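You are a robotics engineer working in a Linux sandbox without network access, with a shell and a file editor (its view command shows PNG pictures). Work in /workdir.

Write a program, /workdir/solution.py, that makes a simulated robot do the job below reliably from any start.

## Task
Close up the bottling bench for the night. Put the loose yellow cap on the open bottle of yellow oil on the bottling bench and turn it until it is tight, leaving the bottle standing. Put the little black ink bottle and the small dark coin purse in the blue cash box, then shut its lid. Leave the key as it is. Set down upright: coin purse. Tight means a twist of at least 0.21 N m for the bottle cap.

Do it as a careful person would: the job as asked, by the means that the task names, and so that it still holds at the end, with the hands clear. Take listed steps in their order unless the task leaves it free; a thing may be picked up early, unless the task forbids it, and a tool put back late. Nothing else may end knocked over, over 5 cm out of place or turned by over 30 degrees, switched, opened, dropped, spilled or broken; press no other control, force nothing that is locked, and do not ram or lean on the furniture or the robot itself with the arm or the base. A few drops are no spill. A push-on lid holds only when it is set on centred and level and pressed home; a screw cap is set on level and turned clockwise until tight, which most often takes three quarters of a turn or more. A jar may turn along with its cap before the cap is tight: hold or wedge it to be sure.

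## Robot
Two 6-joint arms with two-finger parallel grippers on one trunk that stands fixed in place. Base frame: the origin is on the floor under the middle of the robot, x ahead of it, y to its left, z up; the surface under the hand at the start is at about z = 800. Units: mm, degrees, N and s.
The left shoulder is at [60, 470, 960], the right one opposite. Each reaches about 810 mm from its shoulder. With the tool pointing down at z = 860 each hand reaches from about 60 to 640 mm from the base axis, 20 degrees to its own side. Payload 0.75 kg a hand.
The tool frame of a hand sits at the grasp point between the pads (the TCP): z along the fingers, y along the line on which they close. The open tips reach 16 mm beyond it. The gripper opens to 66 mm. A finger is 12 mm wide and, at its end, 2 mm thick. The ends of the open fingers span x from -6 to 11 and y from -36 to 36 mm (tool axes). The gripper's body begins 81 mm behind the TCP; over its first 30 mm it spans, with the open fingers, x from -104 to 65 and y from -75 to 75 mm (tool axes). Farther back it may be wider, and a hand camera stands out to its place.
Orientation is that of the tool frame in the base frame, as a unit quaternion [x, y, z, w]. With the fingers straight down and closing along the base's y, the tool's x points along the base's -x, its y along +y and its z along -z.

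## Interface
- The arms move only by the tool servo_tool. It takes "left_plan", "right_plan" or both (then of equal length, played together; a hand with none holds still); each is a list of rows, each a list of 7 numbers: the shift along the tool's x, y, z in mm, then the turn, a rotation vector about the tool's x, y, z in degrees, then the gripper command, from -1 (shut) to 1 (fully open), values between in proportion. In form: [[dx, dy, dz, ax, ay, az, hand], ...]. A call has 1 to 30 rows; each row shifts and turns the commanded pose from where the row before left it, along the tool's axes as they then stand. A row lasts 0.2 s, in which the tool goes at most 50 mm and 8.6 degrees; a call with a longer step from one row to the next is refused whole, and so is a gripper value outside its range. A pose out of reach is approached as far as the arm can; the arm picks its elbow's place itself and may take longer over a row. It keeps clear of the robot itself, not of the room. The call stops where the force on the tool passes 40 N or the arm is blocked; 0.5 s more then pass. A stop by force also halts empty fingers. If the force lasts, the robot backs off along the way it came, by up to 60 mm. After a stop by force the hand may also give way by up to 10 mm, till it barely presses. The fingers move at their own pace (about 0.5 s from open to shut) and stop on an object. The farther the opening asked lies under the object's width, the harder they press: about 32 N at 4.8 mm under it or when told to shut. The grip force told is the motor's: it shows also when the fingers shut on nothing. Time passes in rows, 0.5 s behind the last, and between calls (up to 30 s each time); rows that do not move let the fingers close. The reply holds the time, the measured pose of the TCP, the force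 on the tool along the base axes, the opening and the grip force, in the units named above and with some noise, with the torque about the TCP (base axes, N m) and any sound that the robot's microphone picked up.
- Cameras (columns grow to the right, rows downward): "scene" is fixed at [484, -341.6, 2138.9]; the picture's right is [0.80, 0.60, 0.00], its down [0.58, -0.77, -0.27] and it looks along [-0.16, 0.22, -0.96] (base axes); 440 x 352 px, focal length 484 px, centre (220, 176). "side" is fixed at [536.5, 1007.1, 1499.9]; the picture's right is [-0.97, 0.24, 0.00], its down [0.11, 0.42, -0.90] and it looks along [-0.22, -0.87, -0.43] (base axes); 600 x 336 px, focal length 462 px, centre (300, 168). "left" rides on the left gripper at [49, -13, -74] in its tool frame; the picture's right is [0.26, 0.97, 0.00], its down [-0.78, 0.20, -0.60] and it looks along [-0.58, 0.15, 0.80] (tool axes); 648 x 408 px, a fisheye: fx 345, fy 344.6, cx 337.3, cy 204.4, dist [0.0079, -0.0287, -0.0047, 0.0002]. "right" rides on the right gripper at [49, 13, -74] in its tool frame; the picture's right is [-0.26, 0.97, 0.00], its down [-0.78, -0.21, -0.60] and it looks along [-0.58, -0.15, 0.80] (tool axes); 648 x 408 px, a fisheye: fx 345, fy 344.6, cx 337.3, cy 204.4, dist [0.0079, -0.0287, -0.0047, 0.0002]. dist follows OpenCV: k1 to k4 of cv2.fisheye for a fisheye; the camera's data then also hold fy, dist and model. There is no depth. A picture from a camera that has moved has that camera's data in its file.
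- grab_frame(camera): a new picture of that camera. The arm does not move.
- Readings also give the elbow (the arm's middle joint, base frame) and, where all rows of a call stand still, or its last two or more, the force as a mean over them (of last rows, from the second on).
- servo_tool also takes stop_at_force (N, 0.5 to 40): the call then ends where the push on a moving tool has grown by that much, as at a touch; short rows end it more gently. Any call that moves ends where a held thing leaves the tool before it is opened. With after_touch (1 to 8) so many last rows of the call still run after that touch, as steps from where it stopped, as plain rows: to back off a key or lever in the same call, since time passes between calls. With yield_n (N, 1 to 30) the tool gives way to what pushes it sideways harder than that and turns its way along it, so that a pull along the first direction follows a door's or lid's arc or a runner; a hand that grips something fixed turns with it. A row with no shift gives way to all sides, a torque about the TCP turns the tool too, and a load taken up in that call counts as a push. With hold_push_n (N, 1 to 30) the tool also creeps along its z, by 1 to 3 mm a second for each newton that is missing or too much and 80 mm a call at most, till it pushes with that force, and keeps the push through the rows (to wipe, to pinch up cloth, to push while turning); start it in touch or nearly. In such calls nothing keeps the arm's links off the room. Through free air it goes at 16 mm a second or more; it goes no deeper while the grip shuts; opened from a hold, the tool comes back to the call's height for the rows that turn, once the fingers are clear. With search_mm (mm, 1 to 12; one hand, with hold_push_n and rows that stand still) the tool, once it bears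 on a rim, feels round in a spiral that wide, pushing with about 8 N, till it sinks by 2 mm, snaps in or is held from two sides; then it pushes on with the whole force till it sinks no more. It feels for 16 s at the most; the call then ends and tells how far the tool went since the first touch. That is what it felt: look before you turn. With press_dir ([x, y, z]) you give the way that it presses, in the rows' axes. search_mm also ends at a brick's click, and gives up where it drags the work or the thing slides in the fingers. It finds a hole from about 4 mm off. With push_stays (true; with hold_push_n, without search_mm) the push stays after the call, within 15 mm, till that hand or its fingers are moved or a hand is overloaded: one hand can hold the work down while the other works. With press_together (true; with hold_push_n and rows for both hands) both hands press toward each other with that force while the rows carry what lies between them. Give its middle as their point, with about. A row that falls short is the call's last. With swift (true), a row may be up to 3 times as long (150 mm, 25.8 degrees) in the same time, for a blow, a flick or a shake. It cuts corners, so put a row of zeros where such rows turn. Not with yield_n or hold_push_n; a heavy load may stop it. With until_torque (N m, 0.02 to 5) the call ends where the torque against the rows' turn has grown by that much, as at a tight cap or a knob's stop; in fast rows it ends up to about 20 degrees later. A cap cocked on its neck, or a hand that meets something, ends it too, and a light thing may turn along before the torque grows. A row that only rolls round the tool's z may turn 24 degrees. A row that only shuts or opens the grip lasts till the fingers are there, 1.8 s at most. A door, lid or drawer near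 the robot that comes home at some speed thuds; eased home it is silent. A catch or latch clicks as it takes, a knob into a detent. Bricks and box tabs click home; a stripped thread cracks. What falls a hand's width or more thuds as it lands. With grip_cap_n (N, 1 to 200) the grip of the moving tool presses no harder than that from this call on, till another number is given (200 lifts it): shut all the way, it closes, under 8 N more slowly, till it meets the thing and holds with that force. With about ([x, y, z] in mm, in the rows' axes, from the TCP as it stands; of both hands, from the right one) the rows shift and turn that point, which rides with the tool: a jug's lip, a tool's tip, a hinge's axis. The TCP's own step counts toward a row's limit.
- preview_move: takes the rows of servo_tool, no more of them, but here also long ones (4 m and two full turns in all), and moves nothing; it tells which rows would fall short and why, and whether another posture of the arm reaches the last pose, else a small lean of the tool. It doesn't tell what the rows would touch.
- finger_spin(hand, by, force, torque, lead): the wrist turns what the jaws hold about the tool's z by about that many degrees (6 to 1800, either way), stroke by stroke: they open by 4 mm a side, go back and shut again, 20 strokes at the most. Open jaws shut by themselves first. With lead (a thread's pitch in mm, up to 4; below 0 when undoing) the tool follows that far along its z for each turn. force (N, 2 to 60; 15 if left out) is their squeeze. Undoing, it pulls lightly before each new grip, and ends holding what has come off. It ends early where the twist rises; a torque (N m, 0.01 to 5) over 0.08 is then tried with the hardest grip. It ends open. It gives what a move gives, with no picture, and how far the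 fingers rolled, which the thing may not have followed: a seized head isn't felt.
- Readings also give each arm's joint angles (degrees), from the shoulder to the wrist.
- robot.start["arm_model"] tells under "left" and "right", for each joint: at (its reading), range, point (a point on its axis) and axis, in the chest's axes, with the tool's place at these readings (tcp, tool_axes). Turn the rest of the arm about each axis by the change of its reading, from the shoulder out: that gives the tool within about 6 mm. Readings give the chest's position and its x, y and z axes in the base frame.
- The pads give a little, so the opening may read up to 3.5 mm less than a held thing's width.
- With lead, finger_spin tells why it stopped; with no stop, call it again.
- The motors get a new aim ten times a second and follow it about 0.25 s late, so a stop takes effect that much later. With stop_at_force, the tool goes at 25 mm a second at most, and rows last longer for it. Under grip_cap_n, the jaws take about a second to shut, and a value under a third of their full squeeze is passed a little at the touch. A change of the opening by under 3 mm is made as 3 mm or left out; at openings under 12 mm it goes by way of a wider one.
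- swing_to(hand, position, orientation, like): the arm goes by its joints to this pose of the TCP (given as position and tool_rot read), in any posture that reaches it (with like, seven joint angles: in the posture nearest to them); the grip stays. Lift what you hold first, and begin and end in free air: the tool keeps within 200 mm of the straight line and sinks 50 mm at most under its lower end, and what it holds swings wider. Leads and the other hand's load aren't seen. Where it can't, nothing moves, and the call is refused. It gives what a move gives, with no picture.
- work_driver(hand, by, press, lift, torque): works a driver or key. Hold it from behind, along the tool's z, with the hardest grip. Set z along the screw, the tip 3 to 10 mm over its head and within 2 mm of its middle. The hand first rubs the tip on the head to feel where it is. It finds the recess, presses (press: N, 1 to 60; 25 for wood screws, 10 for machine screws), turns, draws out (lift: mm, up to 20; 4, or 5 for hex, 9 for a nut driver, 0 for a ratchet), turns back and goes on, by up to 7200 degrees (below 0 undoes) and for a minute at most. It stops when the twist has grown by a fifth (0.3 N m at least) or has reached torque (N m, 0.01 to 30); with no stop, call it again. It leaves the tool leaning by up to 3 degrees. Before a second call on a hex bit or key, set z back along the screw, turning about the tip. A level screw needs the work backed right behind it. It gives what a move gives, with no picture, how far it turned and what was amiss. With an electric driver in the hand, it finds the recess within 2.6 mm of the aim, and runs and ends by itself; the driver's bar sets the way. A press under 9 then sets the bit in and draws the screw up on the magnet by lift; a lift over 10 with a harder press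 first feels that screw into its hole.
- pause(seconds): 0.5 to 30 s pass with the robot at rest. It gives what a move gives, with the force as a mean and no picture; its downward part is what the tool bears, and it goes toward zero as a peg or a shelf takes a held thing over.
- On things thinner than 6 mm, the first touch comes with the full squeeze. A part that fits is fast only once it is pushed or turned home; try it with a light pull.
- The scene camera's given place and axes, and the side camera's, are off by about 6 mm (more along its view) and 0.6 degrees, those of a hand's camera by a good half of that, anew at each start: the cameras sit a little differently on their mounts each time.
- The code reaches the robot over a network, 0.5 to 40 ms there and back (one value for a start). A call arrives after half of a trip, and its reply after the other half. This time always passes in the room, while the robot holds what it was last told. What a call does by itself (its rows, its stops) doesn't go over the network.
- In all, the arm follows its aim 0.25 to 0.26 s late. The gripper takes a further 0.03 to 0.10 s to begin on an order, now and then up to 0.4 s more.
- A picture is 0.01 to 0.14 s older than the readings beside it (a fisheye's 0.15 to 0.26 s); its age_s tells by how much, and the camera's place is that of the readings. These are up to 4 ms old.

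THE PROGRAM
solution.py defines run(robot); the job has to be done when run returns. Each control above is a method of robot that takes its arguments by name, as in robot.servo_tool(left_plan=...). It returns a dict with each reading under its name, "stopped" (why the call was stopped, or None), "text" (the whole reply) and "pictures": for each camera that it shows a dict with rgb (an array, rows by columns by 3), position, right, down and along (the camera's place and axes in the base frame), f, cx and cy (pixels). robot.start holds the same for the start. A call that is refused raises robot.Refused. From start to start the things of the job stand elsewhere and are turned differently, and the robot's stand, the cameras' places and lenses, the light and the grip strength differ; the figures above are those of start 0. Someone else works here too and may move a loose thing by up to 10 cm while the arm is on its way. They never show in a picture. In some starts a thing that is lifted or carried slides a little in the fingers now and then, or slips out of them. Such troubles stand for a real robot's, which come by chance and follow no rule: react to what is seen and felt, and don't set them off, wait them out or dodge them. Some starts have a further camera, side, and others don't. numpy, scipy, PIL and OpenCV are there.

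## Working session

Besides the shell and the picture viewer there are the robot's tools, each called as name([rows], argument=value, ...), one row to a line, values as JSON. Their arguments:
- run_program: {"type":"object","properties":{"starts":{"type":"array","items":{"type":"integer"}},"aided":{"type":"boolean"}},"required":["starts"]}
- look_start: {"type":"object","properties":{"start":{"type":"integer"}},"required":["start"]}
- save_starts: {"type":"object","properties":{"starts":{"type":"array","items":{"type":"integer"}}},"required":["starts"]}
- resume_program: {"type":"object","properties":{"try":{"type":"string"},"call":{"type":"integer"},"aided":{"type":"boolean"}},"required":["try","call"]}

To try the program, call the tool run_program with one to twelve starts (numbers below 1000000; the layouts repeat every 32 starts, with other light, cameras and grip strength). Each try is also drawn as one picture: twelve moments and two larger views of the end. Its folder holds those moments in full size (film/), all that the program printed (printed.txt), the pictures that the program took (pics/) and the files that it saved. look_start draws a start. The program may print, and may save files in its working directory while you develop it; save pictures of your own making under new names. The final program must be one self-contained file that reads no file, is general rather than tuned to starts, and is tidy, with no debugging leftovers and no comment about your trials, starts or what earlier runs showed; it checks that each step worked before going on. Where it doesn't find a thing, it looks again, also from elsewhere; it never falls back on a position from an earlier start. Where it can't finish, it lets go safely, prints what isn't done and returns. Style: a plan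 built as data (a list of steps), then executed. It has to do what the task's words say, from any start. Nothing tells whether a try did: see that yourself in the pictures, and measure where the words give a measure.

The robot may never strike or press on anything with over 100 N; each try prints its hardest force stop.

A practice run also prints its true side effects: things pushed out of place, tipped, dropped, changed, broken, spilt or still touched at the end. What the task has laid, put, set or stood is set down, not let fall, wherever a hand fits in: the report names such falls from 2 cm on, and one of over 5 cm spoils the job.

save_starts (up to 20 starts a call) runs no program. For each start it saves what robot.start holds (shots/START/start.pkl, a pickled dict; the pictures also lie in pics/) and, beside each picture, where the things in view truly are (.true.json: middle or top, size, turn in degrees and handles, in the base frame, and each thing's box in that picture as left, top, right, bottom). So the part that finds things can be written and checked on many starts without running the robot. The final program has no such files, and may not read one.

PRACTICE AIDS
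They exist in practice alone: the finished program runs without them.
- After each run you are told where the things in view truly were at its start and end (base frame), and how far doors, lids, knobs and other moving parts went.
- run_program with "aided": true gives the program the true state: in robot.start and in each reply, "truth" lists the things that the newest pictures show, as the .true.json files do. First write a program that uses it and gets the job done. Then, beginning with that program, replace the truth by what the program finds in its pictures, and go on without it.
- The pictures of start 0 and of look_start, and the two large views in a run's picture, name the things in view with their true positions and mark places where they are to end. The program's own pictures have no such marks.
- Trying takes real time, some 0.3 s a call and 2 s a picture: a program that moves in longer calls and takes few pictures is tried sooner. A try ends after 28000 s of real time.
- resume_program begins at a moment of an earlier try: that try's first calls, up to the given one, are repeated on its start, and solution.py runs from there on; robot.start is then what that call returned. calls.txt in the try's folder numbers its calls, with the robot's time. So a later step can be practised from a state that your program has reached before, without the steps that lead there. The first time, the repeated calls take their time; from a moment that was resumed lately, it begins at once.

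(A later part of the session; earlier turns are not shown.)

run_program(starts=[123,124,125,133])

```text
start 123: the program ran to its end; ended at 945 s after 642 calls; force stops 0; side effects: purse tipped; purse on the floor; purse was dropped, not set down; picture: runs/033_start123/film.png
truly, at the start (base frame, mm): oil bottle middle [528.0, -232.0, 912.0], turned 88.0 degrees; coin purse middle [361.0, 220.0, 832.0], turned 113.0 degrees; cash box top [413.0, 48.0, 804.0], turned -166.0 degrees; ink bottle middle [500.0, 230.0, 824.0], turned -90.0 degrees; cash box lid middle [434.0, -36.0, 945.0], turned to 76.0 degrees (shut 0.0, open 105.0); cash box key middle [387.0, 133.0, 830.0], turned to 90.0 degrees (shut 0.0, open 90.0); cash box middle [413.0, 48.0, 829.0], turned -166.0 degrees; lid middle [500.0, 230.0, 845.0], turned -90.0 degrees; clear key middle [592.0, 66.0, 817.0], slid to -0.0 (shut 0.0, open 2.0)
truly, at the end (base frame, mm): oil bottle middle [530.0, -234.0, 912.0], turned 82.0 degrees; coin purse middle [-306.0, 435.0, 13.0], turned 168.0 degrees; cash box top [413.0, 48.0, 804.0], turned -166.0 degrees; ink bottle middle [458.0, 82.0, 828.0], turned 64.0 degrees; cash box lid middle [434.0, -36.0, 945.0], turned to 76.0 degrees (shut 0.0, open 105.0); bottle cap middle [530.0, -234.0, 1020.0], turned 137.0 degrees; bottle cap middle [640.0, 420.0, 1020.0], turned 30.0 degrees
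truly, parts that move: cash box lid turns from 0 (shut) to 105 (open) degrees: 76 at the start, 76 to 76 on the way, 76 at the end; cash box key turns from 0 (shut) to 90 (open) degrees: 90 at the start, 90 to 90 on the way, 90 at the end; clear key slides from 0 (shut) to 2 (open) mm: -0 at the start, -0 to -0 on the way, -0 at the end; ink pad lid turns from 0 (shut) to 150 (open) degrees: -0 at the start, -0 to -0 on the way, -0 at the end; plus key slides from 0 (shut) to 2 (open) mm: -0 at the start, -0 to -0 on the way, -0 at the end; minus key slides from 0 (shut) to 2 (open) mm: -0 at the start, -0 to -0 on the way, -0 at the end; kitchen scale tare button slides from 0 (shut) to 2 (open) mm: -0 at the start, -0 to -0 on the way, -0 at the end; 1 key slides from 0 (shut) to 2 (open) mm: -0 at the start, -0 to -0 on the way, -0 at the end
Trying to stow the purse: the coin purse was held up 11 mm over its place.
Trying to stow the purse: the coin purse was held up 18 mm over its place.
Trying to stow the purse: stopped in row 16 (left hand): the held thing left the tool; the commanded pose is now the measured one.
Trying to stow the purse: the coin purse is not to be seen.
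Not done: stow the purse; shut the lid.

start 124: the program ran to its end; ended at 780 s after 527 calls; force stops 2, the hardest at 40 N; side effects: none; picture: runs/033_start124/film.png
truly, at the start (base frame, mm): oil bottle middle [507.0, -162.0, 912.0], turned 61.0 degrees; coin purse middle [386.0, 227.0, 832.0], turned -166.0 degrees; cash box top [405.0, 45.0, 804.0], turned -84.0 degrees; ink bottle middle [500.0, 280.0, 824.0], turned -90.0 degrees; cash box lid middle [491.0, 54.0, 945.0], turned to 76.0 degrees (shut 0.0, open 105.0); cash box key middle [317.0, 32.0, 830.0], turned to 90.0 degrees (shut 0.0, open 90.0); cash box middle [405.0, 45.0, 829.0], turned -84.0 degrees; bottle cap middle [420.0, -250.0, 807.0], turned -90.0 degrees; lid middle [500.0, 280.0, 845.0], turned -90.0 degrees
truly, at the end (base frame, mm): oil bottle middle [510.0, -160.0, 912.0], turned 56.0 degrees; coin purse middle [374.0, 103.0, 836.0], turned 166.0 degrees; cash box top [406.0, 45.0, 804.0], turned -84.0 degrees; ink bottle middle [387.0, -2.0, 828.0], turned 26.0 degrees; cash box lid middle [404.0, 45.0, 877.0], turned to -0.0 degrees (shut 0.0, open 105.0); bottle cap middle [510.0, -160.0, 1020.0], turned 146.0 degrees
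truly, parts that move: cash box lid turns from 0 (shut) to 105 (open) degrees: 76 at the start, -0 to 76 on the way, -0 at the end; cash box key turns from 0 (shut) to 90 (open) degrees: 90 at the start, 90 to 90 on the way, 90 at the end; ink pad lid turns from 0 (shut) to 150 (open) degrees: -0 at the start, -0 to -0 on the way, -0 at the end; kitchen scale tare button slides from 0 (shut) to 2 (open) mm: -0 at the start, -0 to -0 on the way, -0 at the end; clear key slides from 0 (shut) to 2 (open) mm: -0 at the start, -0 to -0 on the way, -0 at the end; 0 key slides from 0 (shut) to 2 (open) mm: -0 at the start, -0 to -0 on the way, -0 at the end; 1 key slides from 0 (shut) to 2 (open) mm: -0 at the start, -0 to -0 on the way, -0 at the end; equals key slides from 0 (shut) to 2 (open) mm: -0 at the start, -0 to -0 on the way, -0 at the end
The bench is closed up.

start 125: the program ran to its end; ended at 880 s after 587 calls; force stops 2, the hardest at 40 N; side effects: none; picture: runs/033_start125/film.png
truly, at the start (base frame, mm): oil bottle middle [551.0, -181.0, 912.0], turned -28.0 degrees; coin purse middle [337.0, 252.0, 832.0], turned 141.0 degrees; cash box top [446.0, 14.0, 804.0], turned -98.0 degrees; ink bottle middle [500.0, 280.0, 824.0], turned -90.0 degrees; cash box lid middle [532.0, 1.0, 945.0], turned to 76.0 degrees (shut 0.0, open 105.0); cash box key middle [358.0, 23.0, 830.0], turned to 90.0 degrees (shut 0.0, open 90.0); cash box middle [446.0, 14.0, 829.0], turned -98.0 degrees; lid middle [500.0, 280.0, 845.0], turned -90.0 degrees; left bay door middle [410.0, -1002.0, 910.0], turned to 168.0 degrees (shut 0.0, open 172.0)
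truly, at the end (base frame, mm): oil bottle middle [552.0, -182.0, 912.0], turned -45.0 degrees; coin purse middle [436.0, 75.0, 836.0], turned -16.0 degrees; ink bottle middle [437.0, -29.0, 828.0], turned 115.0 degrees; cash box lid middle [445.0, 14.0, 877.0], turned to -0.0 degrees (shut 0.0, open 105.0)
truly, parts that move: cash box lid turns from 0 (shut) to 105 (open) degrees: 76 at the start, -0 to 76 on the way, -0 at the end; cash box key turns from 0 (shut) to 90 (open) degrees: 90 at the start, 90 to 90 on the way, 90 at the end; left bay door turns from 0 (shut) to 172 (open) degrees: 168 at the start, 168 to 168 on the way, 168 at the end; ink pad lid turns from 0 (shut) to 150 (open) degrees: -0 at the start, -0 to -0 on the way, -0 at the end; kitchen scale tare button slides from 0 (shut) to 2 (open) mm: -0 at the start, -0 to -0 on the way, -0 at the end; clear key slides from 0 (shut) to 2 (open) mm: -0 at the start, -0 to -0 on the way, -0 at the end; 0 key slides from 0 (shut) to 2 (open) mm: -0 at the start, -0 to -0 on the way, -0 at the end; 1 key slides from 0 (shut) to 2 (open) mm: -0 at the start, -0 to -0 on the way, -0 at the end
Trying to shut the lid: stopped in row 3 (right hand): the force on the tool passed its limit at 40 N (the readings are from after the stop); the commanded pose is now the measured one.
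The bench is closed up.

start 133: the program ran to its end; ended at 868 s after 579 calls; force stops 0; side effects: none; picture: runs/033_start133/film.png
truly, at the start (base frame, mm): oil bottle middle [577.0, -212.0, 912.0], turned 162.0 degrees; coin purse middle [477.0, 212.0, 832.0], turned -178.0 degrees; cash box top [433.0, 24.0, 804.0], turned -113.0 degrees; ink bottle middle [550.0, 280.0, 824.0], turned -90.0 degrees; cash box lid middle [513.0, -9.0, 945.0], turned to 76.0 degrees (shut 0.0, open 105.0); cash box key middle [350.0, 54.0, 830.0], turned to 90.0 degrees (shut 0.0, open 90.0); cash box middle [433.0, 24.0, 829.0], turned -113.0 degrees; bottle cap middle [470.0, -250.0, 807.0], turned -90.0 degrees; lid middle [550.0, 280.0, 845.0], turned -90.0 degrees
truly, at the end (base frame, mm): oil bottle middle [580.0, -210.0, 912.0], turned 134.0 degrees; coin purse middle [397.0, -8.0, 836.0], turned -30.0 degrees; cash box top [433.0, 23.0, 804.0], turned -112.0 degrees; ink bottle middle [428.0, 82.0, 828.0], turned -29.0 degrees; cash box lid middle [432.0, 24.0, 877.0], turned to -0.0 degrees (shut 0.0, open 105.0)
truly, parts that move: cash box lid turns from 0 (shut) to 105 (open) degrees: 76 at the start, -0 to 76 on the way, -0 at the end; cash box key turns from 0 (shut) to 90 (open) degrees: 90 at the start, 90 to 90 on the way, 90 at the end; kitchen scale tare button slides from 0 (shut) to 2 (open) mm: -0 at the start, -0 to -0 on the way, -0 at the end; clear key slides from 0 (shut) to 2 (open) mm: -0 at the start, -0 to -0 on the way, -0 at the end; 1 key slides from 0 (shut) to 2 (open) mm: -0 at the start, -0 to -0 on the way, -0 at the end; 0 key slides from 0 (shut) to 2 (open) mm: -0 at the start, -0 to -0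 on the way, -0 at the end; 4 key slides from 0 (shut) to 2 (open) mm: -0 at the start, -0 to -0 on the way, -0 at the end; 2 key slides from 0 (shut) to 2 (open) mm: -0 at the start, -0 to -0 on the way, -0 at the end
The bench is closed up.
```

```bash
cd /workdir && awk '/STEP stow coin/{f=1} f' runs/033_start123/log.txt | grep -v saved | cut -c1-175 | head -150
```

```text
STEP stow coin purse 
  opt take the coin purse [-24.66 -11.95   0.01  31.01  51.77 -20.42 -79.77] [21. 25. 58. 65.]
417 l pick/grip [457.5  84.5 880.3] lag [  0   0 -17] J6 141 F [ 15 -14  -3] Tz -0.02 w 40.5 
418 l pick/move_to [453.6  88.7 881.7] lag [ -2   0 -16] J6 141 F [ 20 -19   0] Tz -0.02 w 40.5 
419 l move_to/sweep [385.6 193.5 901.2] lag [-2  1 -7] J6 138 F [ 11 -10  -2] Tz -0.09 w 40.5 
420 l pick/move_to [383.  195.7 896.8] lag [-1 -1 -7] J6 139 F [12 -9 -1] Tz -0.06 w 40.5 
421 l pick/move_to [377.5 201.6 895.1] lag [-1 -2 -6] J6 139 F [ 11 -11  -2] Tz -0.11 w 40.5 
422 l pick/move_to [374.7 207.  891.9] lag [ 0 -2 -6] J6 139 F [ 12 -10  -2] Tz -0.07 w 40.5 
423 l pick/move_to [369.5 212.8 890.9] lag [ 0 -2 -5] J6 138 F [12 -9 -2] Tz -0.1 w 40.5 
424 l pick/move_to [365.4 217.2 887.5] lag [ 0 -2 -5] J6 138 F [ 11 -10  -2] Tz -0.13 w 40.5 
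425 l pick/move_to [360.8 223.1 885.3] lag [ 0 -2 -5] J6 138 F [12 -9 -2] Tz -0.08 w 40.5 
  fit 50 confirm/refine coin purse [362.7 218.1 800. ] d [ 0.2 -0.4  0. ] yaw 113 tilt 0.0 state 0.0 sup 0.96
  refine coin purse [362.71 218.14 800.  ] 0.0 0.56
427 l pick/glide [360.4 223.8 881. ] lag [ 1 -2  5] J6 138 F [-4  2  3] Tz 0.11 w 40.5 
428 l pick/glide [361.7 223.4 872.5] lag [ 2 -1  6] J6 138 F [2 0 6] Tz -0.05 w 40.5 
429 l pick/glide [360.8 222.7 865.8] lag [ 2 -1  6] J6 137 F [ 1 -1  6] Tz -0.06 w 40.5 
430 l pick/glide [361.1 222.8 859.6] lag [ 3 -1  7] J6 137 F [ 3 -1  7] Tz -0.08 w 40.5 
431 l pick/glide [361.2 220.7 854.1] lag [ 3 -3  8] J6 138 F [ 3 -1  6] Tz -0.02 w 40.5 
432 l pick/glide [359.5 222.5 845.4] lag [ 2 -3  7] J6 138 F [ 3 -2  6] Tz -0.06 w 40.5 
433 l pick/glide [358.7 222.2 842.1] lag [ 0 -3  6] J6 137 F [-2  0  5] Tz -0.07 w 40.5 
434 l pick/glide [360.  222.5 839.7] lag [-1 -2  6] J6 137 F [-4  1  5] Tz 0.01 w 40.5 
  fit 51 confirm/refine coin purse [363.1 217.3 800. ] d [ 0.6 -1.2  0. ] yaw 113 tilt 0.0 state 0.0 sup 0.9
  refine coin purse [363.09 217.34 800.  ] 0.0 0.42
436 l pick/settle [362.3 221.8 839.8] lag [ 0 -2  5] J6 136 F [0 1 3] Tz 0.01 w 40.5 
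437 l pick/grip [362.4 221.9 839.8] lag [ 0 -2  5] J6 137 F [-2  1  3] Tz -0.02 w 22.2 
438 l pick/glide [361.2 223.5 842. ] lag [-3  2 -9] J6 137 F [  2  -1 -10] Tz 0.1 w 22.2 
439 l pick/glide [361.4 223.  852.6] lag [-4  3 -9] J6 137 F [ -1   2 -10] Tz 0.11 w 22.2 
440 l pick/glide [363.2 221.4 860. ] lag [-3  2 -8] J6 137 F [ -1   1 -10] Tz 0.05 w 22.2 
441 l pick/glide [362.9 220.3 864.3] lag [-3  1 -9] J6 137 F [  0  -1 -10] Tz 0.02 w 22.2 
442 l pick/glide [362.9 222.  871.8] lag [ -2   1 -10] J6 138 F [ -1   2 -10] Tz 0.04 w 22.2 
443 l pick/glide [362.5 222.1 878.6] lag [ -2   1 -10] J6 138 F [ -1   0 -10] Tz 0.06 w 22.2 
444 l pick/glide [362.4 222.1 885.2] lag [-2  2 -9] J6 139 F [ -1  -1 -10] Tz 0.05 w 22.2 
  fit 52 carry/measure_load coin purse [364.  218.9 845.1] d [-0.1  0.7 -0.3] yaw 113 tilt 0.4 state 0.0 sup 0.7
  fit 52 carry/measure_load coin purse [362.6 221.2 843.7] d [-0.9  1.2 -1.8] yaw 112 tilt 4.2 state 0.0 sup 0.55
  held [ 1.22 -0.19 12.39] [ 12.52  -0.11 -55.92]
  opt put the coin purse down [ 51.48 -19.48 -90.07] [24. 27.]
446 l move_to/sweep [358.7 181.5 916.4] lag [1 2 2] J6 145 F [-9 10 -2] Tz -0.02 w 22.2 
447 l move_to/sweep [353.5  85.4 921. ] lag [1 4 2] J6 143 F [-8 11 -1] Tz -0.14 w 22.2 
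448 l move_to/sweep [360.   55.7 889.4] lag [2 1 4] J6 148 F [-11  15  -2] Tz 0.04 w 22.2 
  fit 53 carry/measure_load coin purse [359.1  53.3 845.2] d [-1.9  1.1 -4.1] yaw 105 tilt 0.6 state 0.0 sup 0.4
  fit 53 carry/measure_load coin purse [360.4  54.5 837.4] d [ -0.5   1.4 -11.9] yaw 103 tilt 2.2 state 0.0 sup 0.52
  held [ 1.22 -0.19 12.39] [ 12.52  -0.11 -55.92]
450 l set_down/glide [361.1  53.9 886.7] lag [ 4 -1  9] J6 147 F [ 3 -3  5] Tz -0.05 w 22.2 
451 l set_down/glide [359.1  55.8 876. ] lag [ 4 -1  9] J6 148 F [ 3 -2  5] Tz -0.03 w 22.2 
452 l set_down/glide [359.3  54.9 868.2] lag [ 5 -2  8] J6 148 F [ 4 -2  5] Tz 0.02 w 22.2 
453 l set_down/glide [357.8  56.8 863.2] lag [ 4 -1  8] J6 147 F [ 3 -2  6] Tz -0.01 w 22.2 
454 l set_down/glide [357.5  55.1 855.8] lag [ 3 -1  8] J6 148 F [ 2 -3  5] Tz -0.03 w 22.2 
455 l set_down/lower [357.2  55.9 855.1] lag [ 2 -1  8] J6 147 F [-6  8  2] Tz 0.0 w 22.2 
456 l set_down/lower [357.4  55.6 854.8] lag [ 1 -1 11] J6 147 F [-9 10  8] Tz -0.04 w 22.2 
457 l lower/relax [357.7  56.2 855.3] lag [-1  2 -5] J6 147 F [-7  9 -4] Tz 0.06 w 22.2 
## Trying to stow the purse: the coin purse was held up 11 mm over its place.
458 r recover/relax [ 254.  -491.3 1160.8] lag [-1  4  1] J6 -8 F [-4  0 -6] Tz 0.11 w 65.6 
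459 l recover/relax [357.7  56.4 855.4] lag [-1  2 -5] J6 147 F [-6  7 -4] Tz 0.02 w 22.2 
460 l recover/grip [357.7  56.4 855.4] lag [-1  2 -5] J6 147 F [-6  7 -3] Tz 0.05 w 22.2 
461 l move_to/sweep [358.2  56.1 905.5] lag [ -1   2 -17] J6 147 F [-2  1 -9] Tz 0.05 w 22.2 
462 l recover/move_to [357.7  58.2 913.7] lag [  0   3 -16] J6 148 F [ 2 -2 -8] Tz 0.01 w 22.2 
463 l recover/move_to [357.1  57.6 919.2] lag [  1   3 -18] J6 149 F [  0   1 -10] Tz 0.02 w 22.2 
464 l recover/move_to [355.5  56.6 929.9] lag [  1   2 -16] J6 148 F [ 4 -4 -6] Tz 0.03 w 22.2 
465 l move_to/sweep [ 327.5   97.7 1086.1] lag [  0  -3 -13] J6 151 F [  0   0 -10] Tz 0.01 w 22.2 
466 l move_to/sweep [ 251.5  501.8 1159.3] lag [ 4  2 -1] J6 -15 F [9 0 6] Tz 0.01 w 22.2 
468 r round/grip [ 254.  -490.9 1160.8] lag [-1  4  1] J6 -7 F [-4 -1 -4] Tz 0.04 w 65.6 
469 r move_to/sweep [ 259.3 -422.2 1154.8] lag [-1  3  3] J6 27 F [ 0 -2  5] Tz 0.05 w 65.6 
471 r move_to/sweep [ 346.8 -305.2 1109.7] lag [-1  1 -3] J6 60 F [-9 -6 -6] Tz 0.05 w 65.6 
473 r move_to/sweep [ 471.9 -321.5 1113.9] lag [ 0  4 -1] J6 5 F [-19  -7 -12] Tz -0.07 w 65.6 
475 r move_to/sweep [ 423.2 -392.6 1106.8] lag [  4   6 -10] J6 -57 F [17  4  8] Tz 0.02 w 65.6 
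477 r move_to/sweep [ 351.1 -310.7 1109.6] lag [ 5  4 -9] J6 -32 F [13  6  6] Tz 0.02 w 65.6 
479 r move_to/sweep [ 317.8 -211.5 1128.6] lag [-1  2 -3] J6 26 F [ -9 -11 -11] Tz 0.06 w 65.6 
481 r move_to/sweep [ 259.3 -166.  1127.8] lag [  4   7 -13] J6 77 F [11 14 10] Tz -0.01 w 65.6 
483 r move_to/sweep [ 241.  -279.3 1141.6] lag [ 2  8 -5] J6 22 F [6 9 7] Tz -0.06 w 65.6 
485 r move_to/sweep [ 252.2 -495.7 1160.8] lag [4 4 0] J6 -9 F [10  0  7] Tz -0.08 w 65.6 
486 l round/grip [ 251.3  502.  1159.2] lag [ 4  2 -1] J6 -15 F [9 1 7] Tz 0.02 w 22.2 
487 l move_to/sweep [ 265.9  433.  1151.1] lag [-3  3  0] J6 -6 F [-6  2 -5] Tz -0.09 w 22.2 
489 l move_to/sweep [ 354.3  315.1 1112.6] lag [-1  3  1] J6 56 F [-10   6  -9] Tz -0.05 w 22.2 
491 l move_to/sweep [ 460.3  328.6 1108.2] lag [-1  1  1] J6 14 F [-17   5 -12] Tz 0.02 w 22.2 
493 l move_to/sweep [ 412.6  402.7 1112.7] lag [ 5 -1 -7] J6 -69 F [17 -4  8] Tz 0.04 w 22.2 
495 l move_to/sweep [ 338.   304.4 1110.1] lag [ 3  0 -5] J6 -41 F [13 -7  8] Tz -0.05 w 22.2 
497 l move_to/sweep [ 335.9  227.6 1135.6] lag [1 2 3] J6 34 F [-11  10 -12] Tz -0.07 w 22.2 
499 l move_to/sweep [ 248.1  171.4 1140.7] lag [ 4 -3 -4] J6 64 F [  9 -14  11] Tz -0.06 w 22.2 
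501 l move_to/sweep [ 247.1  291.4 1152.6] lag [ 3 -2  1] J6 1 F [ 8 -9  7] Tz 0.01 w 22.2 
503 l move_to/sweep [ 250.3  501.3 1159. ] lag [ 3  1 -2] J6 -15 F [10  0  7] Tz 0.0 w 22.2 
  refine cash box [414.17  45.93 800.  ] 75.73 0.69
  refine cash box [415.64  45.4  800.  ] -16.64 0.35
  refine cash box [414.79  45.85 800.  ] 105.47 0.28
  refine oil bottle [ 529.12 -239.32  800.  ] 148.96 0.46
  refine bottle cap [ 527.18 -238.89 1015.  ] 0.0 0.65
  refine capped bottle [643.51 417.51 800.  ] 0.0 0.78
  refine ink bottle [458.97  80.18 804.  ] 0.0 0.51
STEP stow coin purse 
  fit 71 carry/measure_load coin purse [ 255.8  502.2 1120.5] d [0.6 1.9 1.5] yaw 1 tilt 12.4 state 0.0 sup 0.52
  fit 71 carry/measure_load coin purse [ 260.4  500.2 1103.9] d [  4.3   0.  -15.3] yaw -1 tilt 14.4 state 0.0 sup 0.54
  held [ 0.58  1.73 10.85] [ 12.47   0.15 -55.93]
  opt put the coin purse down [ 54.45 -22.6  -87.02] [24. 24.]
505 l move_to/sweep [387.8 112.1 971.9] lag [2 1 7] J6 117 F [3 0 7] Tz -0.12 w 22.2 
506 l move_to/sweep [357.3  58.  887.4] lag [1 2 3] J6 150 F [-10  14  -2] Tz 0.04 w 22.2 
  fit 72 carry/measure_load coin purse [356.   54.6 844.8] d [-0.2 -0.4 -3.9] yaw 107 tilt 0.7 state 0.0 sup 0.34
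  fit 72 carry/measure_load coin purse [355.9  54.4 837.7] d [ -0.3  -0.2 -11. ] yaw 108 tilt 0.4 state 0.0 sup 0.37
  held [ 0.58  1.73 10.85] [ 12.47   0.15 -55.93]
508 l set_down/glide [358.7  56.2 883.2] lag [ 3 -1  7] J6 150 F [1 0 5] Tz -0.02 w 22.2 
509 l set_down/glide [357.8  57.7 876.3] lag [ 4 -1  9] J6 150 F [ 3 -2  5] Tz -0.09 w 22.2 
510 l set_down/glide [355.   57.7 866.8] lag [ 2 -1  8] J6 151 F [ 2 -1  5] Tz 0.03 w 22.2 
511 l set_down/glide [355.   57.4 863.9] lag [ 0 -1 10] J6 150 F [-10  10   7] Tz -0.04 w 22.2 
512 l set_down/glide [356.2  56.  862.8] lag [-1 -3  9] J6 150 F [-10  11   4] Tz 0.11 w 22.2 
513 l set_down/lower [358.4  56.  862.6] lag [ 1 -4  9] J6 150 F [ 4 -7  9] Tz 0.03 w 22.2 
514 l set_down/lower [358.8  55.4 861.6] lag [ 3 -7 11] J6 150 F [  7 -12   9] Tz -0.06 w 22.2 
515 l set_down/lower [358.4  55.9 861. ] lag [ 5 -9 14] J6 150 F [ 11 -14  12] Tz 0.0 w 22.2 
516 l set_down/lower [357.5  57.5 860.9] lag [ 6 -9 18] J6 150 F [ 1 -3 10] Tz 0.06 w 22.2 
517 l lower/relax [357.5  57.7 861. ] lag [-1  1 -5] J6 150 F [-1  2 -1] Tz -0.04 w 22.2 
## Trying to stow the purse: the coin purse was held up 18 mm over its place.
518 r recover/relax [ 252.1 -492.  1160.7] lag [-2  4  0] J6 -8 F [-3 -2 -5] Tz 0.07 w 65.6 
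519 l recover/relax [357.7  57.4 861.1] lag [-1  1 -5] J6 150 F [ 0 -1 -2] Tz 0.02 w 22.2 
520 l recover/grip [357.4  58.  861. ] lag [-1  2 -5] J6 150 F [-6  8 -4] Tz 0.06 w 22.2 
521 l move_to/sweep [ 329.4   99.1 1086.3] lag [  2  -2 -13] J6 153 F [-1 -1 -9] Tz 0.0 w 22.2 
522 l move_to/sweep [ 250.2  502.4 1159.5] lag [ 3  2 -1] J6 -15 F [10  0  7] Tz 0.03 w 22.2 
524 r round/grip [ 252.1 -492.  1160.7] lag [-2  4  0] J6 -8 F [-3 -1 -6] Tz 0.06 w 65.6 
525 r move_to/sweep [ 265.4 -434.2 1150.4] lag [-3  2  1] J6 9 F [-7 -3 -7] Tz 0.01 w 65.6 
527 r move_to/sweep [ 344.5 -308.6 1110.1] lag [-4  3 -2] J6 68 F [-10  -6  -6] Tz 0.05 w 65.6 
529 r move_to/sweep [ 464.2 -322.1 1113.5] lag [-1  5 -1] J6 15 F [-18  -5 -11] Tz -0.07 w 65.6 
531 r move_to/sweep [ 407.6 -408.8 1117.6] lag [ 4  5 -7] J6 -49 F [15  4  9] Tz 0.0 w 65.6 
533 r move_to/sweep [ 354.9 -295.4 1105.5] lag [  6   2 -10] J6 -44 F [13  7  8] Tz 0.03 w 65.6 
535 r move_to/sweep [ 332.4 -215.8 1123.4] lag [ 0  3 -4] J6 27 F [-11 -10 -11] Tz 0.02 w 65.6 
537 r move_to/sweep [ 259.3 -156.6 1128.3] lag [  4   6 -15] J6 61 F [ 2  1 -7] Tz -0.02 w 65.6 
539 r move_to/sweep [ 249.2 -283.5 1140.6] lag [ 3  6 -4] J6 12 F [7 9 9] Tz -0.04 w 65.6 
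541 r move_to/sweep [ 250.6 -494.6 1161.2] lag [3 5 1] J6 -9 F [10  0  7] Tz -0.06 w 65.6 
542 l round/grip [ 250.1  502.5 1159.4] lag [ 3  2 -1] J6 -15 F [9 0 7] Tz 0.01 w 22.2 
543 l move_to/sweep [ 268.4  429.6 1152.3] lag [-4  3 -3] J6 18 F [ -8   2 -10] Tz -0.09 w 22.2 
545 l move_to/sweep [ 343.8  299.2 1112. ] lag [-1  2  1] J6 65 F [-10   7  -8] Tz -0.01 w 22.2 
547 l move_to/sweep [ 470.2  322.2 1111.2] lag [1 1 0] J6 4 F [ 6 -2  6] Tz 0.06 w 22.2 
549 l move_to/sweep [ 421.7  401.8 1113.7] lag [ 5 -1 -7] J6 -70 F [12 -4  4] Tz 0.06 w 22.2 
551 l move_to/sweep [ 355.1  297.  1114. ] lag [ 5  1 -3] J6 -44 F [14 -6  7] Tz -0.04 w 22.2 
553 l move_to/sweep [ 326.4  221.3 1136.7] lag [0 4 2] J6 34 F [-10  10 -11] Tz -0.06 w 22.2 
555 l move_to/sweep [ 256.9  160.2 1132.1] lag [1 0 1] J6 79 F [ 6 -7  8] Tz -0.07 w 22.2 
557 l move_to/sweep [ 250.4  300.3 1144.2] lag [ 3 -1  0] J6 -10 F [ 7 -9  8] Tz -0.01 w 22.2 
559 l move_to/sweep [ 251.5  502.9 1159.6] lag [ 4  3 -1] J6 -15 F [9 0 7] Tz 0.02 w 22.2 
  refine cash box [414.26  46.03 800.  ] 75.7 0.73
  refine cash box [415.44  46.25 800.  ] -19.06 0.32
  refine cash box [415.17  46.26 800.  ] 103.67 0.29
  refine oil bottle [ 529.12 -238.38  800.  ] 149.15 0.44
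  refine bottle cap [ 526.97 -238.81 1015.  ] 0.0 0.68
  refine bottle cap [ 526.97 -238.81 1015.  ] 0.0 0.68
  refine capped bottle [643.09 417.78 800.  ] 0.0 0.71
  refine ink bottle [459.43  80.16 804.  ] 0.0 0.58
STEP stow coin purse 
  fit 90 carry/measure_load coin purse [ 254.9  504.  1123.2] d [-2.   0.2  2.1] yaw 1 tilt 12.6 state 0.0 sup 0.47
  fit 90 carry/measure_load coin purse [ 253.7  504.  1124.1] d [-3.1  0.3  3. ] yaw 1 tilt 12.2 state 0.0 sup 0.52
  held [2.6  1.9  8.78] [ 12.61   0.27 -55.89]
  opt put the coin purse down [ 59.1  -24.12 -91.8 ] [23. 22.]
561 l move_to/sweep [ 383.9  293.3 1051.7] lag [0 0 0] J6 55 F [-5  2 -4] Tz 0.07 w 0.0  heard: thud, thud stopped in row 16 (left hand): the held thing left the tool; the com
## Trying to stow the purse: stopped in row 16 (left hand): the held thing left the tool; the commanded pose is now the measured one.
562 r recover/relax [ 253.  -489.6 1160.7] lag [1 5 0] J6 -7 F [ -8  -1 -10] Tz 0.06 w 65.6 
563 l recover/relax [ 384.1  293.3 1051.7] lag [ 0  0 -1] J6 55 F [ 6 -1  3] Tz -0.11 w 0.0 
```

View /workdir/runs/033_start123/film.png

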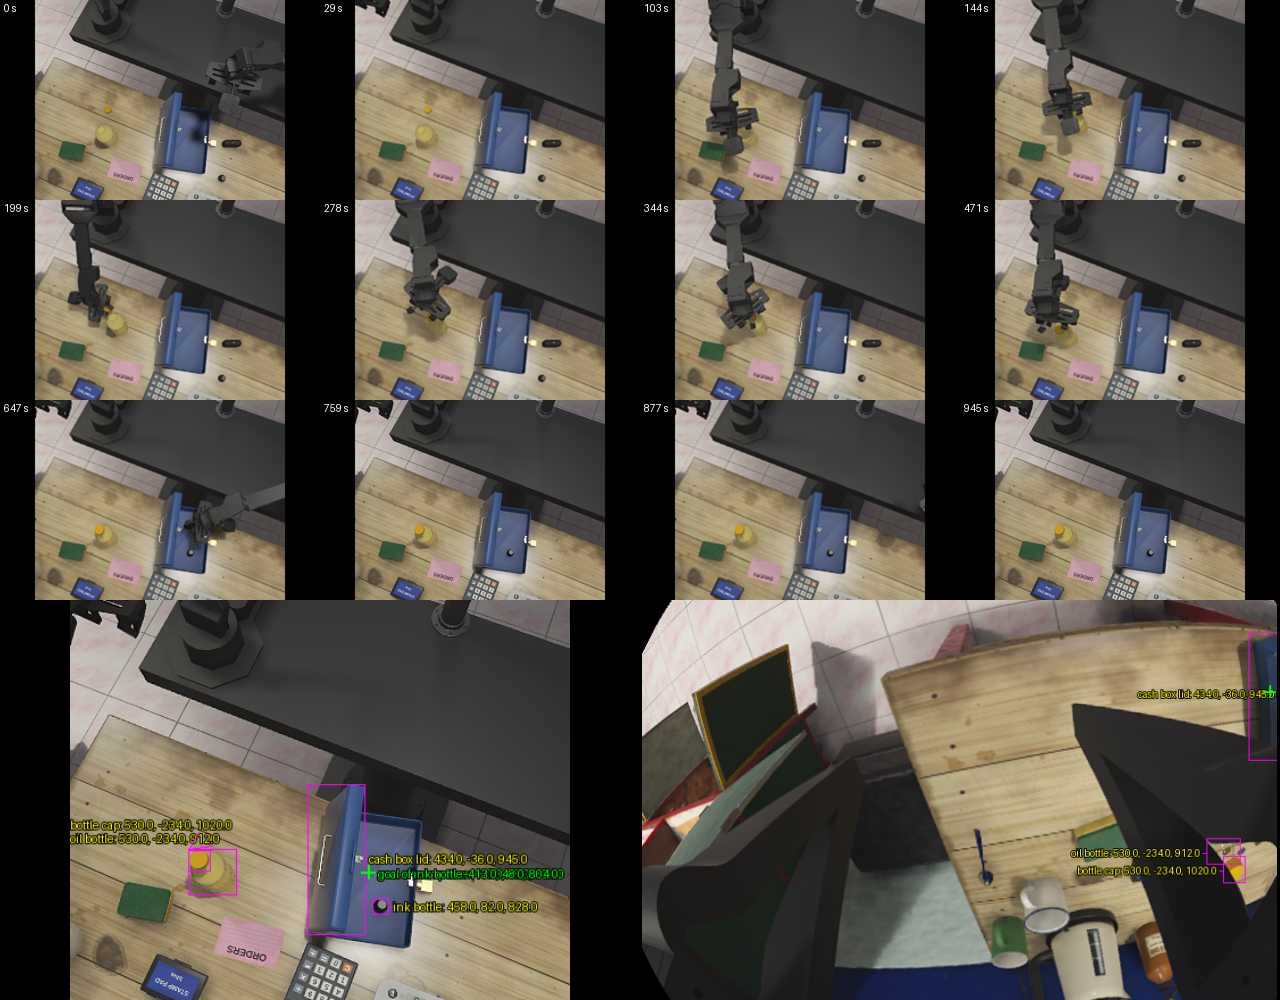

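```bash
cd /workdir && cat sf.py; python3 sf.py 400 1 3 033_start123:51,52,53,71,72,90; awk '/STEP shut/{f=1} f' runs/033_start125/log.txt | grep -v saved | cut -c1-175 | head -70
```

```text
from dev import *
# sf.py size scale cols run:n,n ...
size,scale,cols=int(sys.argv[1]),float(sys.argv[2]),int(sys.argv[3]); ims=[]; lab=[]
for a in sys.argv[4:]:
    r,ns=a.split(':'); D=data(r)
    for n in map(int,ns.split(',')):
        P=[p for f in D['fits'] if f[0]==n for p in f[2]]; ims.append(crop(D['view'](n),P,size if P else 0,scale)); lab.append(f'{r[4:]}:{n}')
mont(ims,cols,'v/a.png',lab)
STEP shut_lid 
  opt take the lid [  0.85  -0.25 108.88  89.16 121.72  28.75  15.45] [15. 55. 25. 15. 27. 15. 28. 16. 25. 54. 21. 30.]
482 l visit/move_to [435.9  73.1 897.6] lag [  2  -1 -16] J6 -148 F [ 20 -22   1] Tz 0.01 w 40.4 
483 l visit/move_to [434.4  74.  896.5] lag [  3   0 -16] J6 -150 F [ 18 -21   1] Tz 0.02 w 40.4 
484 l visit/move_to [430.4  72.3 899.5] lag [  2   0 -17] J6 -151 F [ 18 -21   0] Tz -0.01 w 40.4 
485 l visit/move_to [428.4  71.4 904.8] lag [  2  -1 -16] J6 -152 F [ 18 -20   0] Tz -0.01 w 40.4 
486 l visit/move_to [427.2  72.5 908.1] lag [  3   0 -15] J6 -153 F [ 18 -19   1] Tz -0.03 w 40.4 
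487 l visit/move_to [423.8  70.8 910.9] lag [  3  -1 -15] J6 -154 F [ 18 -19   0] Tz -0.03 w 40.4 
488 l visit/move_to [420.8  73.  914.8] lag [  3  -1 -15] J6 -155 F [ 17 -18   0] Tz -0.01 w 40.4 
489 l move_to/sweep [404.4  90.  941.8] lag [  3  -2 -12] J6 -164 F [ 14 -13   0] Tz -0.11 w 40.4 
491 l move_to/sweep [ 253.8  502.5 1156.8] lag [ 6  2 -4] J6 -7 F [9 0 8] Tz -0.07 w 40.4 
492 r swing_lid/grip [ 249.1 -504.4 1160.9] lag [ 2 -4  1] J6 -9 F [7 0 6] Tz -0.09 w 66.0 
493 r move_to/sweep [ 492.8 -122.5 1065.4] lag [-3 -4  3] J6 -57 F [-17 -11  -7] Tz 0.13 w 66.0 
494 r swing_lid/glide [ 494.7 -120.  1060.9] lag [-1 -4  6] J6 -58 F [-4 -4  2] Tz 0.07 w 66.0 
495 r swing_lid/glide [ 494.5 -114.2 1054.8] lag [-1 -3  8] J6 -58 F [4 1 7] Tz 0.14 w 66.0 
496 r swing_lid/glide [ 495.1 -112.8 1046.7] lag [ 0 -3  7] J6 -58 F [2 1 6] Tz 0.17 w 66.0 
497 r swing_lid/glide [ 494.5 -108.1 1041. ] lag [-1 -2  7] J6 -58 F [-2 -2  2] Tz 0.14 w 66.0 
498 r swing_lid/glide [ 495.1 -105.9 1032. ] lag [-2 -3  3] J6 -57 F [-16 -11  -4] Tz 0.18 w 66.0 
499 r swing_lid/glide [ 498.2 -101.2 1029.7] lag [ 0 -2  4] J6 -57 F [1 0 4] Tz 0.11 w 66.0 
500 r swing_lid/glide [ 497.4  -98.7 1024.9] lag [ 0 -2  6] J6 -58 F [-8 -4 -1] Tz -0.11 w 66.0 
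501 r swing_lid/glide [ 497.7  -96.  1018.1] lag [ 0 -3  7] J6 -58 F [5 2 6] Tz 0.13 w 66.0 
502 r shut_lid/swing_lid [ 491.2  -92.9 1011.6] lag [  2   0 -14] J6 -57 F [22 13  4] Tz 0.19 w 66.0 
503 r shut_lid/swing_lid [ 483.9  -93.6 1013.8] lag [  0   0 -14] J6 -57 F [20 13  4] Tz 0.12 w 66.0 
504 r shut_lid/swing_lid [ 479.3  -92.7 1012.4] lag [  1   0 -14] J6 -55 F [19 12  5] Tz 0.14 w 66.0 
505 r shut_lid/swing_lid [ 473.4  -92.1 1010.4] lag [  1   0 -14] J6 -54 F [13  9 -1] Tz -0.05 w 66.0 
506 r shut_lid/swing_lid [ 466.   -90.3 1007.9] lag [  0   1 -14] J6 -52 F [13 10  1] Tz 0.05 w 66.0 
507 r shut_lid/swing_lid [ 460.7  -90.6 1004.9] lag [  0   0 -15] J6 -50 F [12  9  1] Tz -0.02 w 66.0 
508 r shut_lid/swing_lid [ 455.1  -90.8 1002.9] lag [  0  -1 -14] J6 -48 F [13 12  2] Tz 0.03 w 66.0 
509 r shut_lid/swing_lid [449.6 -89.  999.8] lag [  0  -1 -14] J6 -45 F [ 8  8 -2] Tz -0.03 w 66.0 
510 r shut_lid/swing_lid [443.8 -88.2 996.3] lag [ -1   0 -14] J6 -43 F [14 14  2] Tz 0.01 w 66.0 
511 r shut_lid/swing_lid [438.5 -87.4 993.2] lag [ -1   0 -14] J6 -40 F [14 15  2] Tz -0.02 w 66.0 
512 r shut_lid/swing_lid [433.5 -87.1 990. ] lag [ -1   0 -13] J6 -36 F [14 14  1] Tz -0.05 w 66.0 
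513 r shut_lid/swing_lid [427.9 -86.4 985. ] lag [ -1   0 -14] J6 -33 F [12 15  1] Tz -0.04 w 66.0 
514 r shut_lid/swing_lid [422.6 -86.  981. ] lag [ -2   1 -14] J6 -29 F [ 6  8 -4] Tz 0.06 w 66.0 
515 r shut_lid/swing_lid [418.8 -86.  977.9] lag [ -1   0 -13] J6 -25 F [11 14  0] Tz -0.08 w 66.0 
516 r shut_lid/swing_lid [415.8 -85.7 975.8] lag [  0   0 -10] J6 -22 F [ 9 12  1] Tz -0.03 w 66.0 
517 r shut_lid/swing_lid [407.9 -85.5 966.6] lag [ -1  -1 -11] J6 -18 F [ 9 13  0] Tz -0.21 w 66.0 
518 r shut_lid/swing_lid [405.6 -84.8 965.6] lag [-1 -1 -5] J6 -13 F [6 8 2] Tz -0.05 w 66.0 
519 r shut_lid/swing_lid [402.1 -84.2 961.9] lag [ 0 -1  5] J6 -9 F [1 0 3] Tz 0.14 w 66.0 
520 r shut_lid/swing_lid [397.  -83.  954.4] lag [0 0 6] J6 -6 F [2 1 4] Tz 0.08 w 66.0 
521 r shut_lid/swing_lid [392.3 -84.2 947.2] lag [-1  0  5] J6 0 F [0 3 5] Tz -0.26 w 66.0 
522 r shut_lid/swing_lid [390.6 -83.1 943. ] lag [-1  0  4] J6 2 F [-1  0  5] Tz 0.19 w 66.0 
523 r shut_lid/swing_lid [387.  -83.7 936.6] lag [-1  0  3] J6 7 F [0 0 2] Tz 0.17 w 66.0 
524 r shut_lid/swing_lid [384.8 -83.6 932.3] lag [0 0 4] J6 10 F [0 0 3] Tz 0.18 w 66.0 
525 r shut_lid/swing_lid [381.3 -83.9 925.2] lag [ 0 -1  3] J6 14 F [-1 -1  2] Tz -0.01 w 66.0 
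526 r shut_lid/swing_lid [379.2 -83.2 921.3] lag [ 0 -1  3] J6 18 F [2 1 2] Tz 0.18 w 66.0 
527 r shut_lid/swing_lid [377.4 -83.4 915.3] lag [ 1 -1  4] J6 21 F [1 2 3] Tz 0.08 w 66.0 
528 r shut_lid/swing_lid [372.9 -85.4 905.1] lag [-1 -3  0] J6 24 F [ -4 -10   0] Tz 0.17 w 66.0 
529 r shut_lid/swing_lid [372.6 -83.8 902.8] lag [-1 -3  0] J6 27 F [-3 -5  2] Tz 0.21 w 66.0 
530 r shut_lid/glide [372.5 -83.5 901. ] lag [-1 -3  0] J6 27 F [ -6 -11   1] Tz 0.09 w 66.0 
531 r shut_lid/glide [372.2 -83.7 899.2] lag [-1 -4  0] J6 28 F [ -7 -14   0] Tz 0.33 w 66.0 
532 r shut_lid/glide [371.7 -83.4 898.9] lag [ 2 -4  0] J6 28 F [0 0 2] Tz -0.09 w 66.0 
533 r shut_lid/glide [365.8 -81.8 896.8] lag [ 2 -3 -4] J6 29 F [ 5  8 -3] Tz 0.29 w 66.0 
534 r shut_lid/glide [362.1 -82.6 896.3] lag [  0  -3 -10] J6 29 F [ 5 10 -6] Tz 0.34 w 66.0 
535 r shut_lid/glide [360.7 -82.9 896.1] lag [  0  -5 -15] J6 28 F [ 5 14 -9] Tz 0.05 w 66.0 
536 r shut_lid/glide [356.8 -80.7 899.6] lag [  0  -4 -15] J6 29 F [ 5 13 -8] Tz 0.18 w 66.0 
537 r shut_lid/glide [354.8 -79.3 902.9] lag [0 0 0] J6 29 F [1 3 1] Tz -0.14 w 66.0  heard: thud stopped in row 3 (right hand): the force on the tool passed its limit at 40 N
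## Trying to shut the lid: stopped in row 3 (right hand): the force on the tool passed its limit at 40 N (the readings are from after the stop); the commanded pose is now the 
538 r recover/relax [354.5 -79.4 902.7] lag [-1 -1 -4] J6 29 F [ 2  4 -1] Tz -0.08 w 66.0 
539 r recover/grip [354.5 -79.4 902.7] lag [-1 -1 -4] J6 29 F [ 1  4 -1] Tz -0.1 w 66.0 
540 r recover/move_to [355.  -79.8 907.6] lag [  0  -2 -13] J6 28 F [ 2  4 -8] Tz 0.27 w 66.0 
541 r move_to/sweep [ 326.2 -119.7 1085.1] lag [  3   0 -12] J6 5 F [ 2  2 -7] Tz 0.28 w 66.0 
542 l recover/relax [ 258.7  504.5 1153.2] lag [ 4  2 -3] J6 -9 F [-6 -2 -6] Tz 0.06 w 40.4 
543 r move_to/sweep [ 249.8 -502.8 1155.9] lag [ 3 -3 -4] J6 -9 F [9 0 7] Tz -0.1 w 66.0 
545 r round/grip [ 249.8 -502.7 1155.9] lag [ 3 -3 -4] J6 -9 F [10  0  8] Tz -0.11 w 66.0 
546 r move_to/sweep [ 257.1 -435.8 1148.7] lag [-3 -3  2] J6 -2 F [ 0 -2  5] Tz 0.13 w 66.0 
548 r move_to/sweep [ 347.5 -299.7 1106.9] lag [-2 -3  0] J6 67 F [-10  -7  -7] Tz 0.09 w 66.0 
550 r move_to/sweep [ 459.4 -332.4 1109. ] lag [-2  0 -1] J6 24 F [-17  -5 -10] Tz -0.07 w 66.0 
552 r move_to/sweep [ 413.9 -406.8 1117. ] lag [ 3 -1 -9] J6 -54 F [15  4  9] Tz -0.03 w 66.0 
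554 r move_to/sweep [ 343.6 -307.4 1111.8] lag [ 3 -2 -5] J6 -37 F [13  5  7] Tz 0.1 w 66.0 
```

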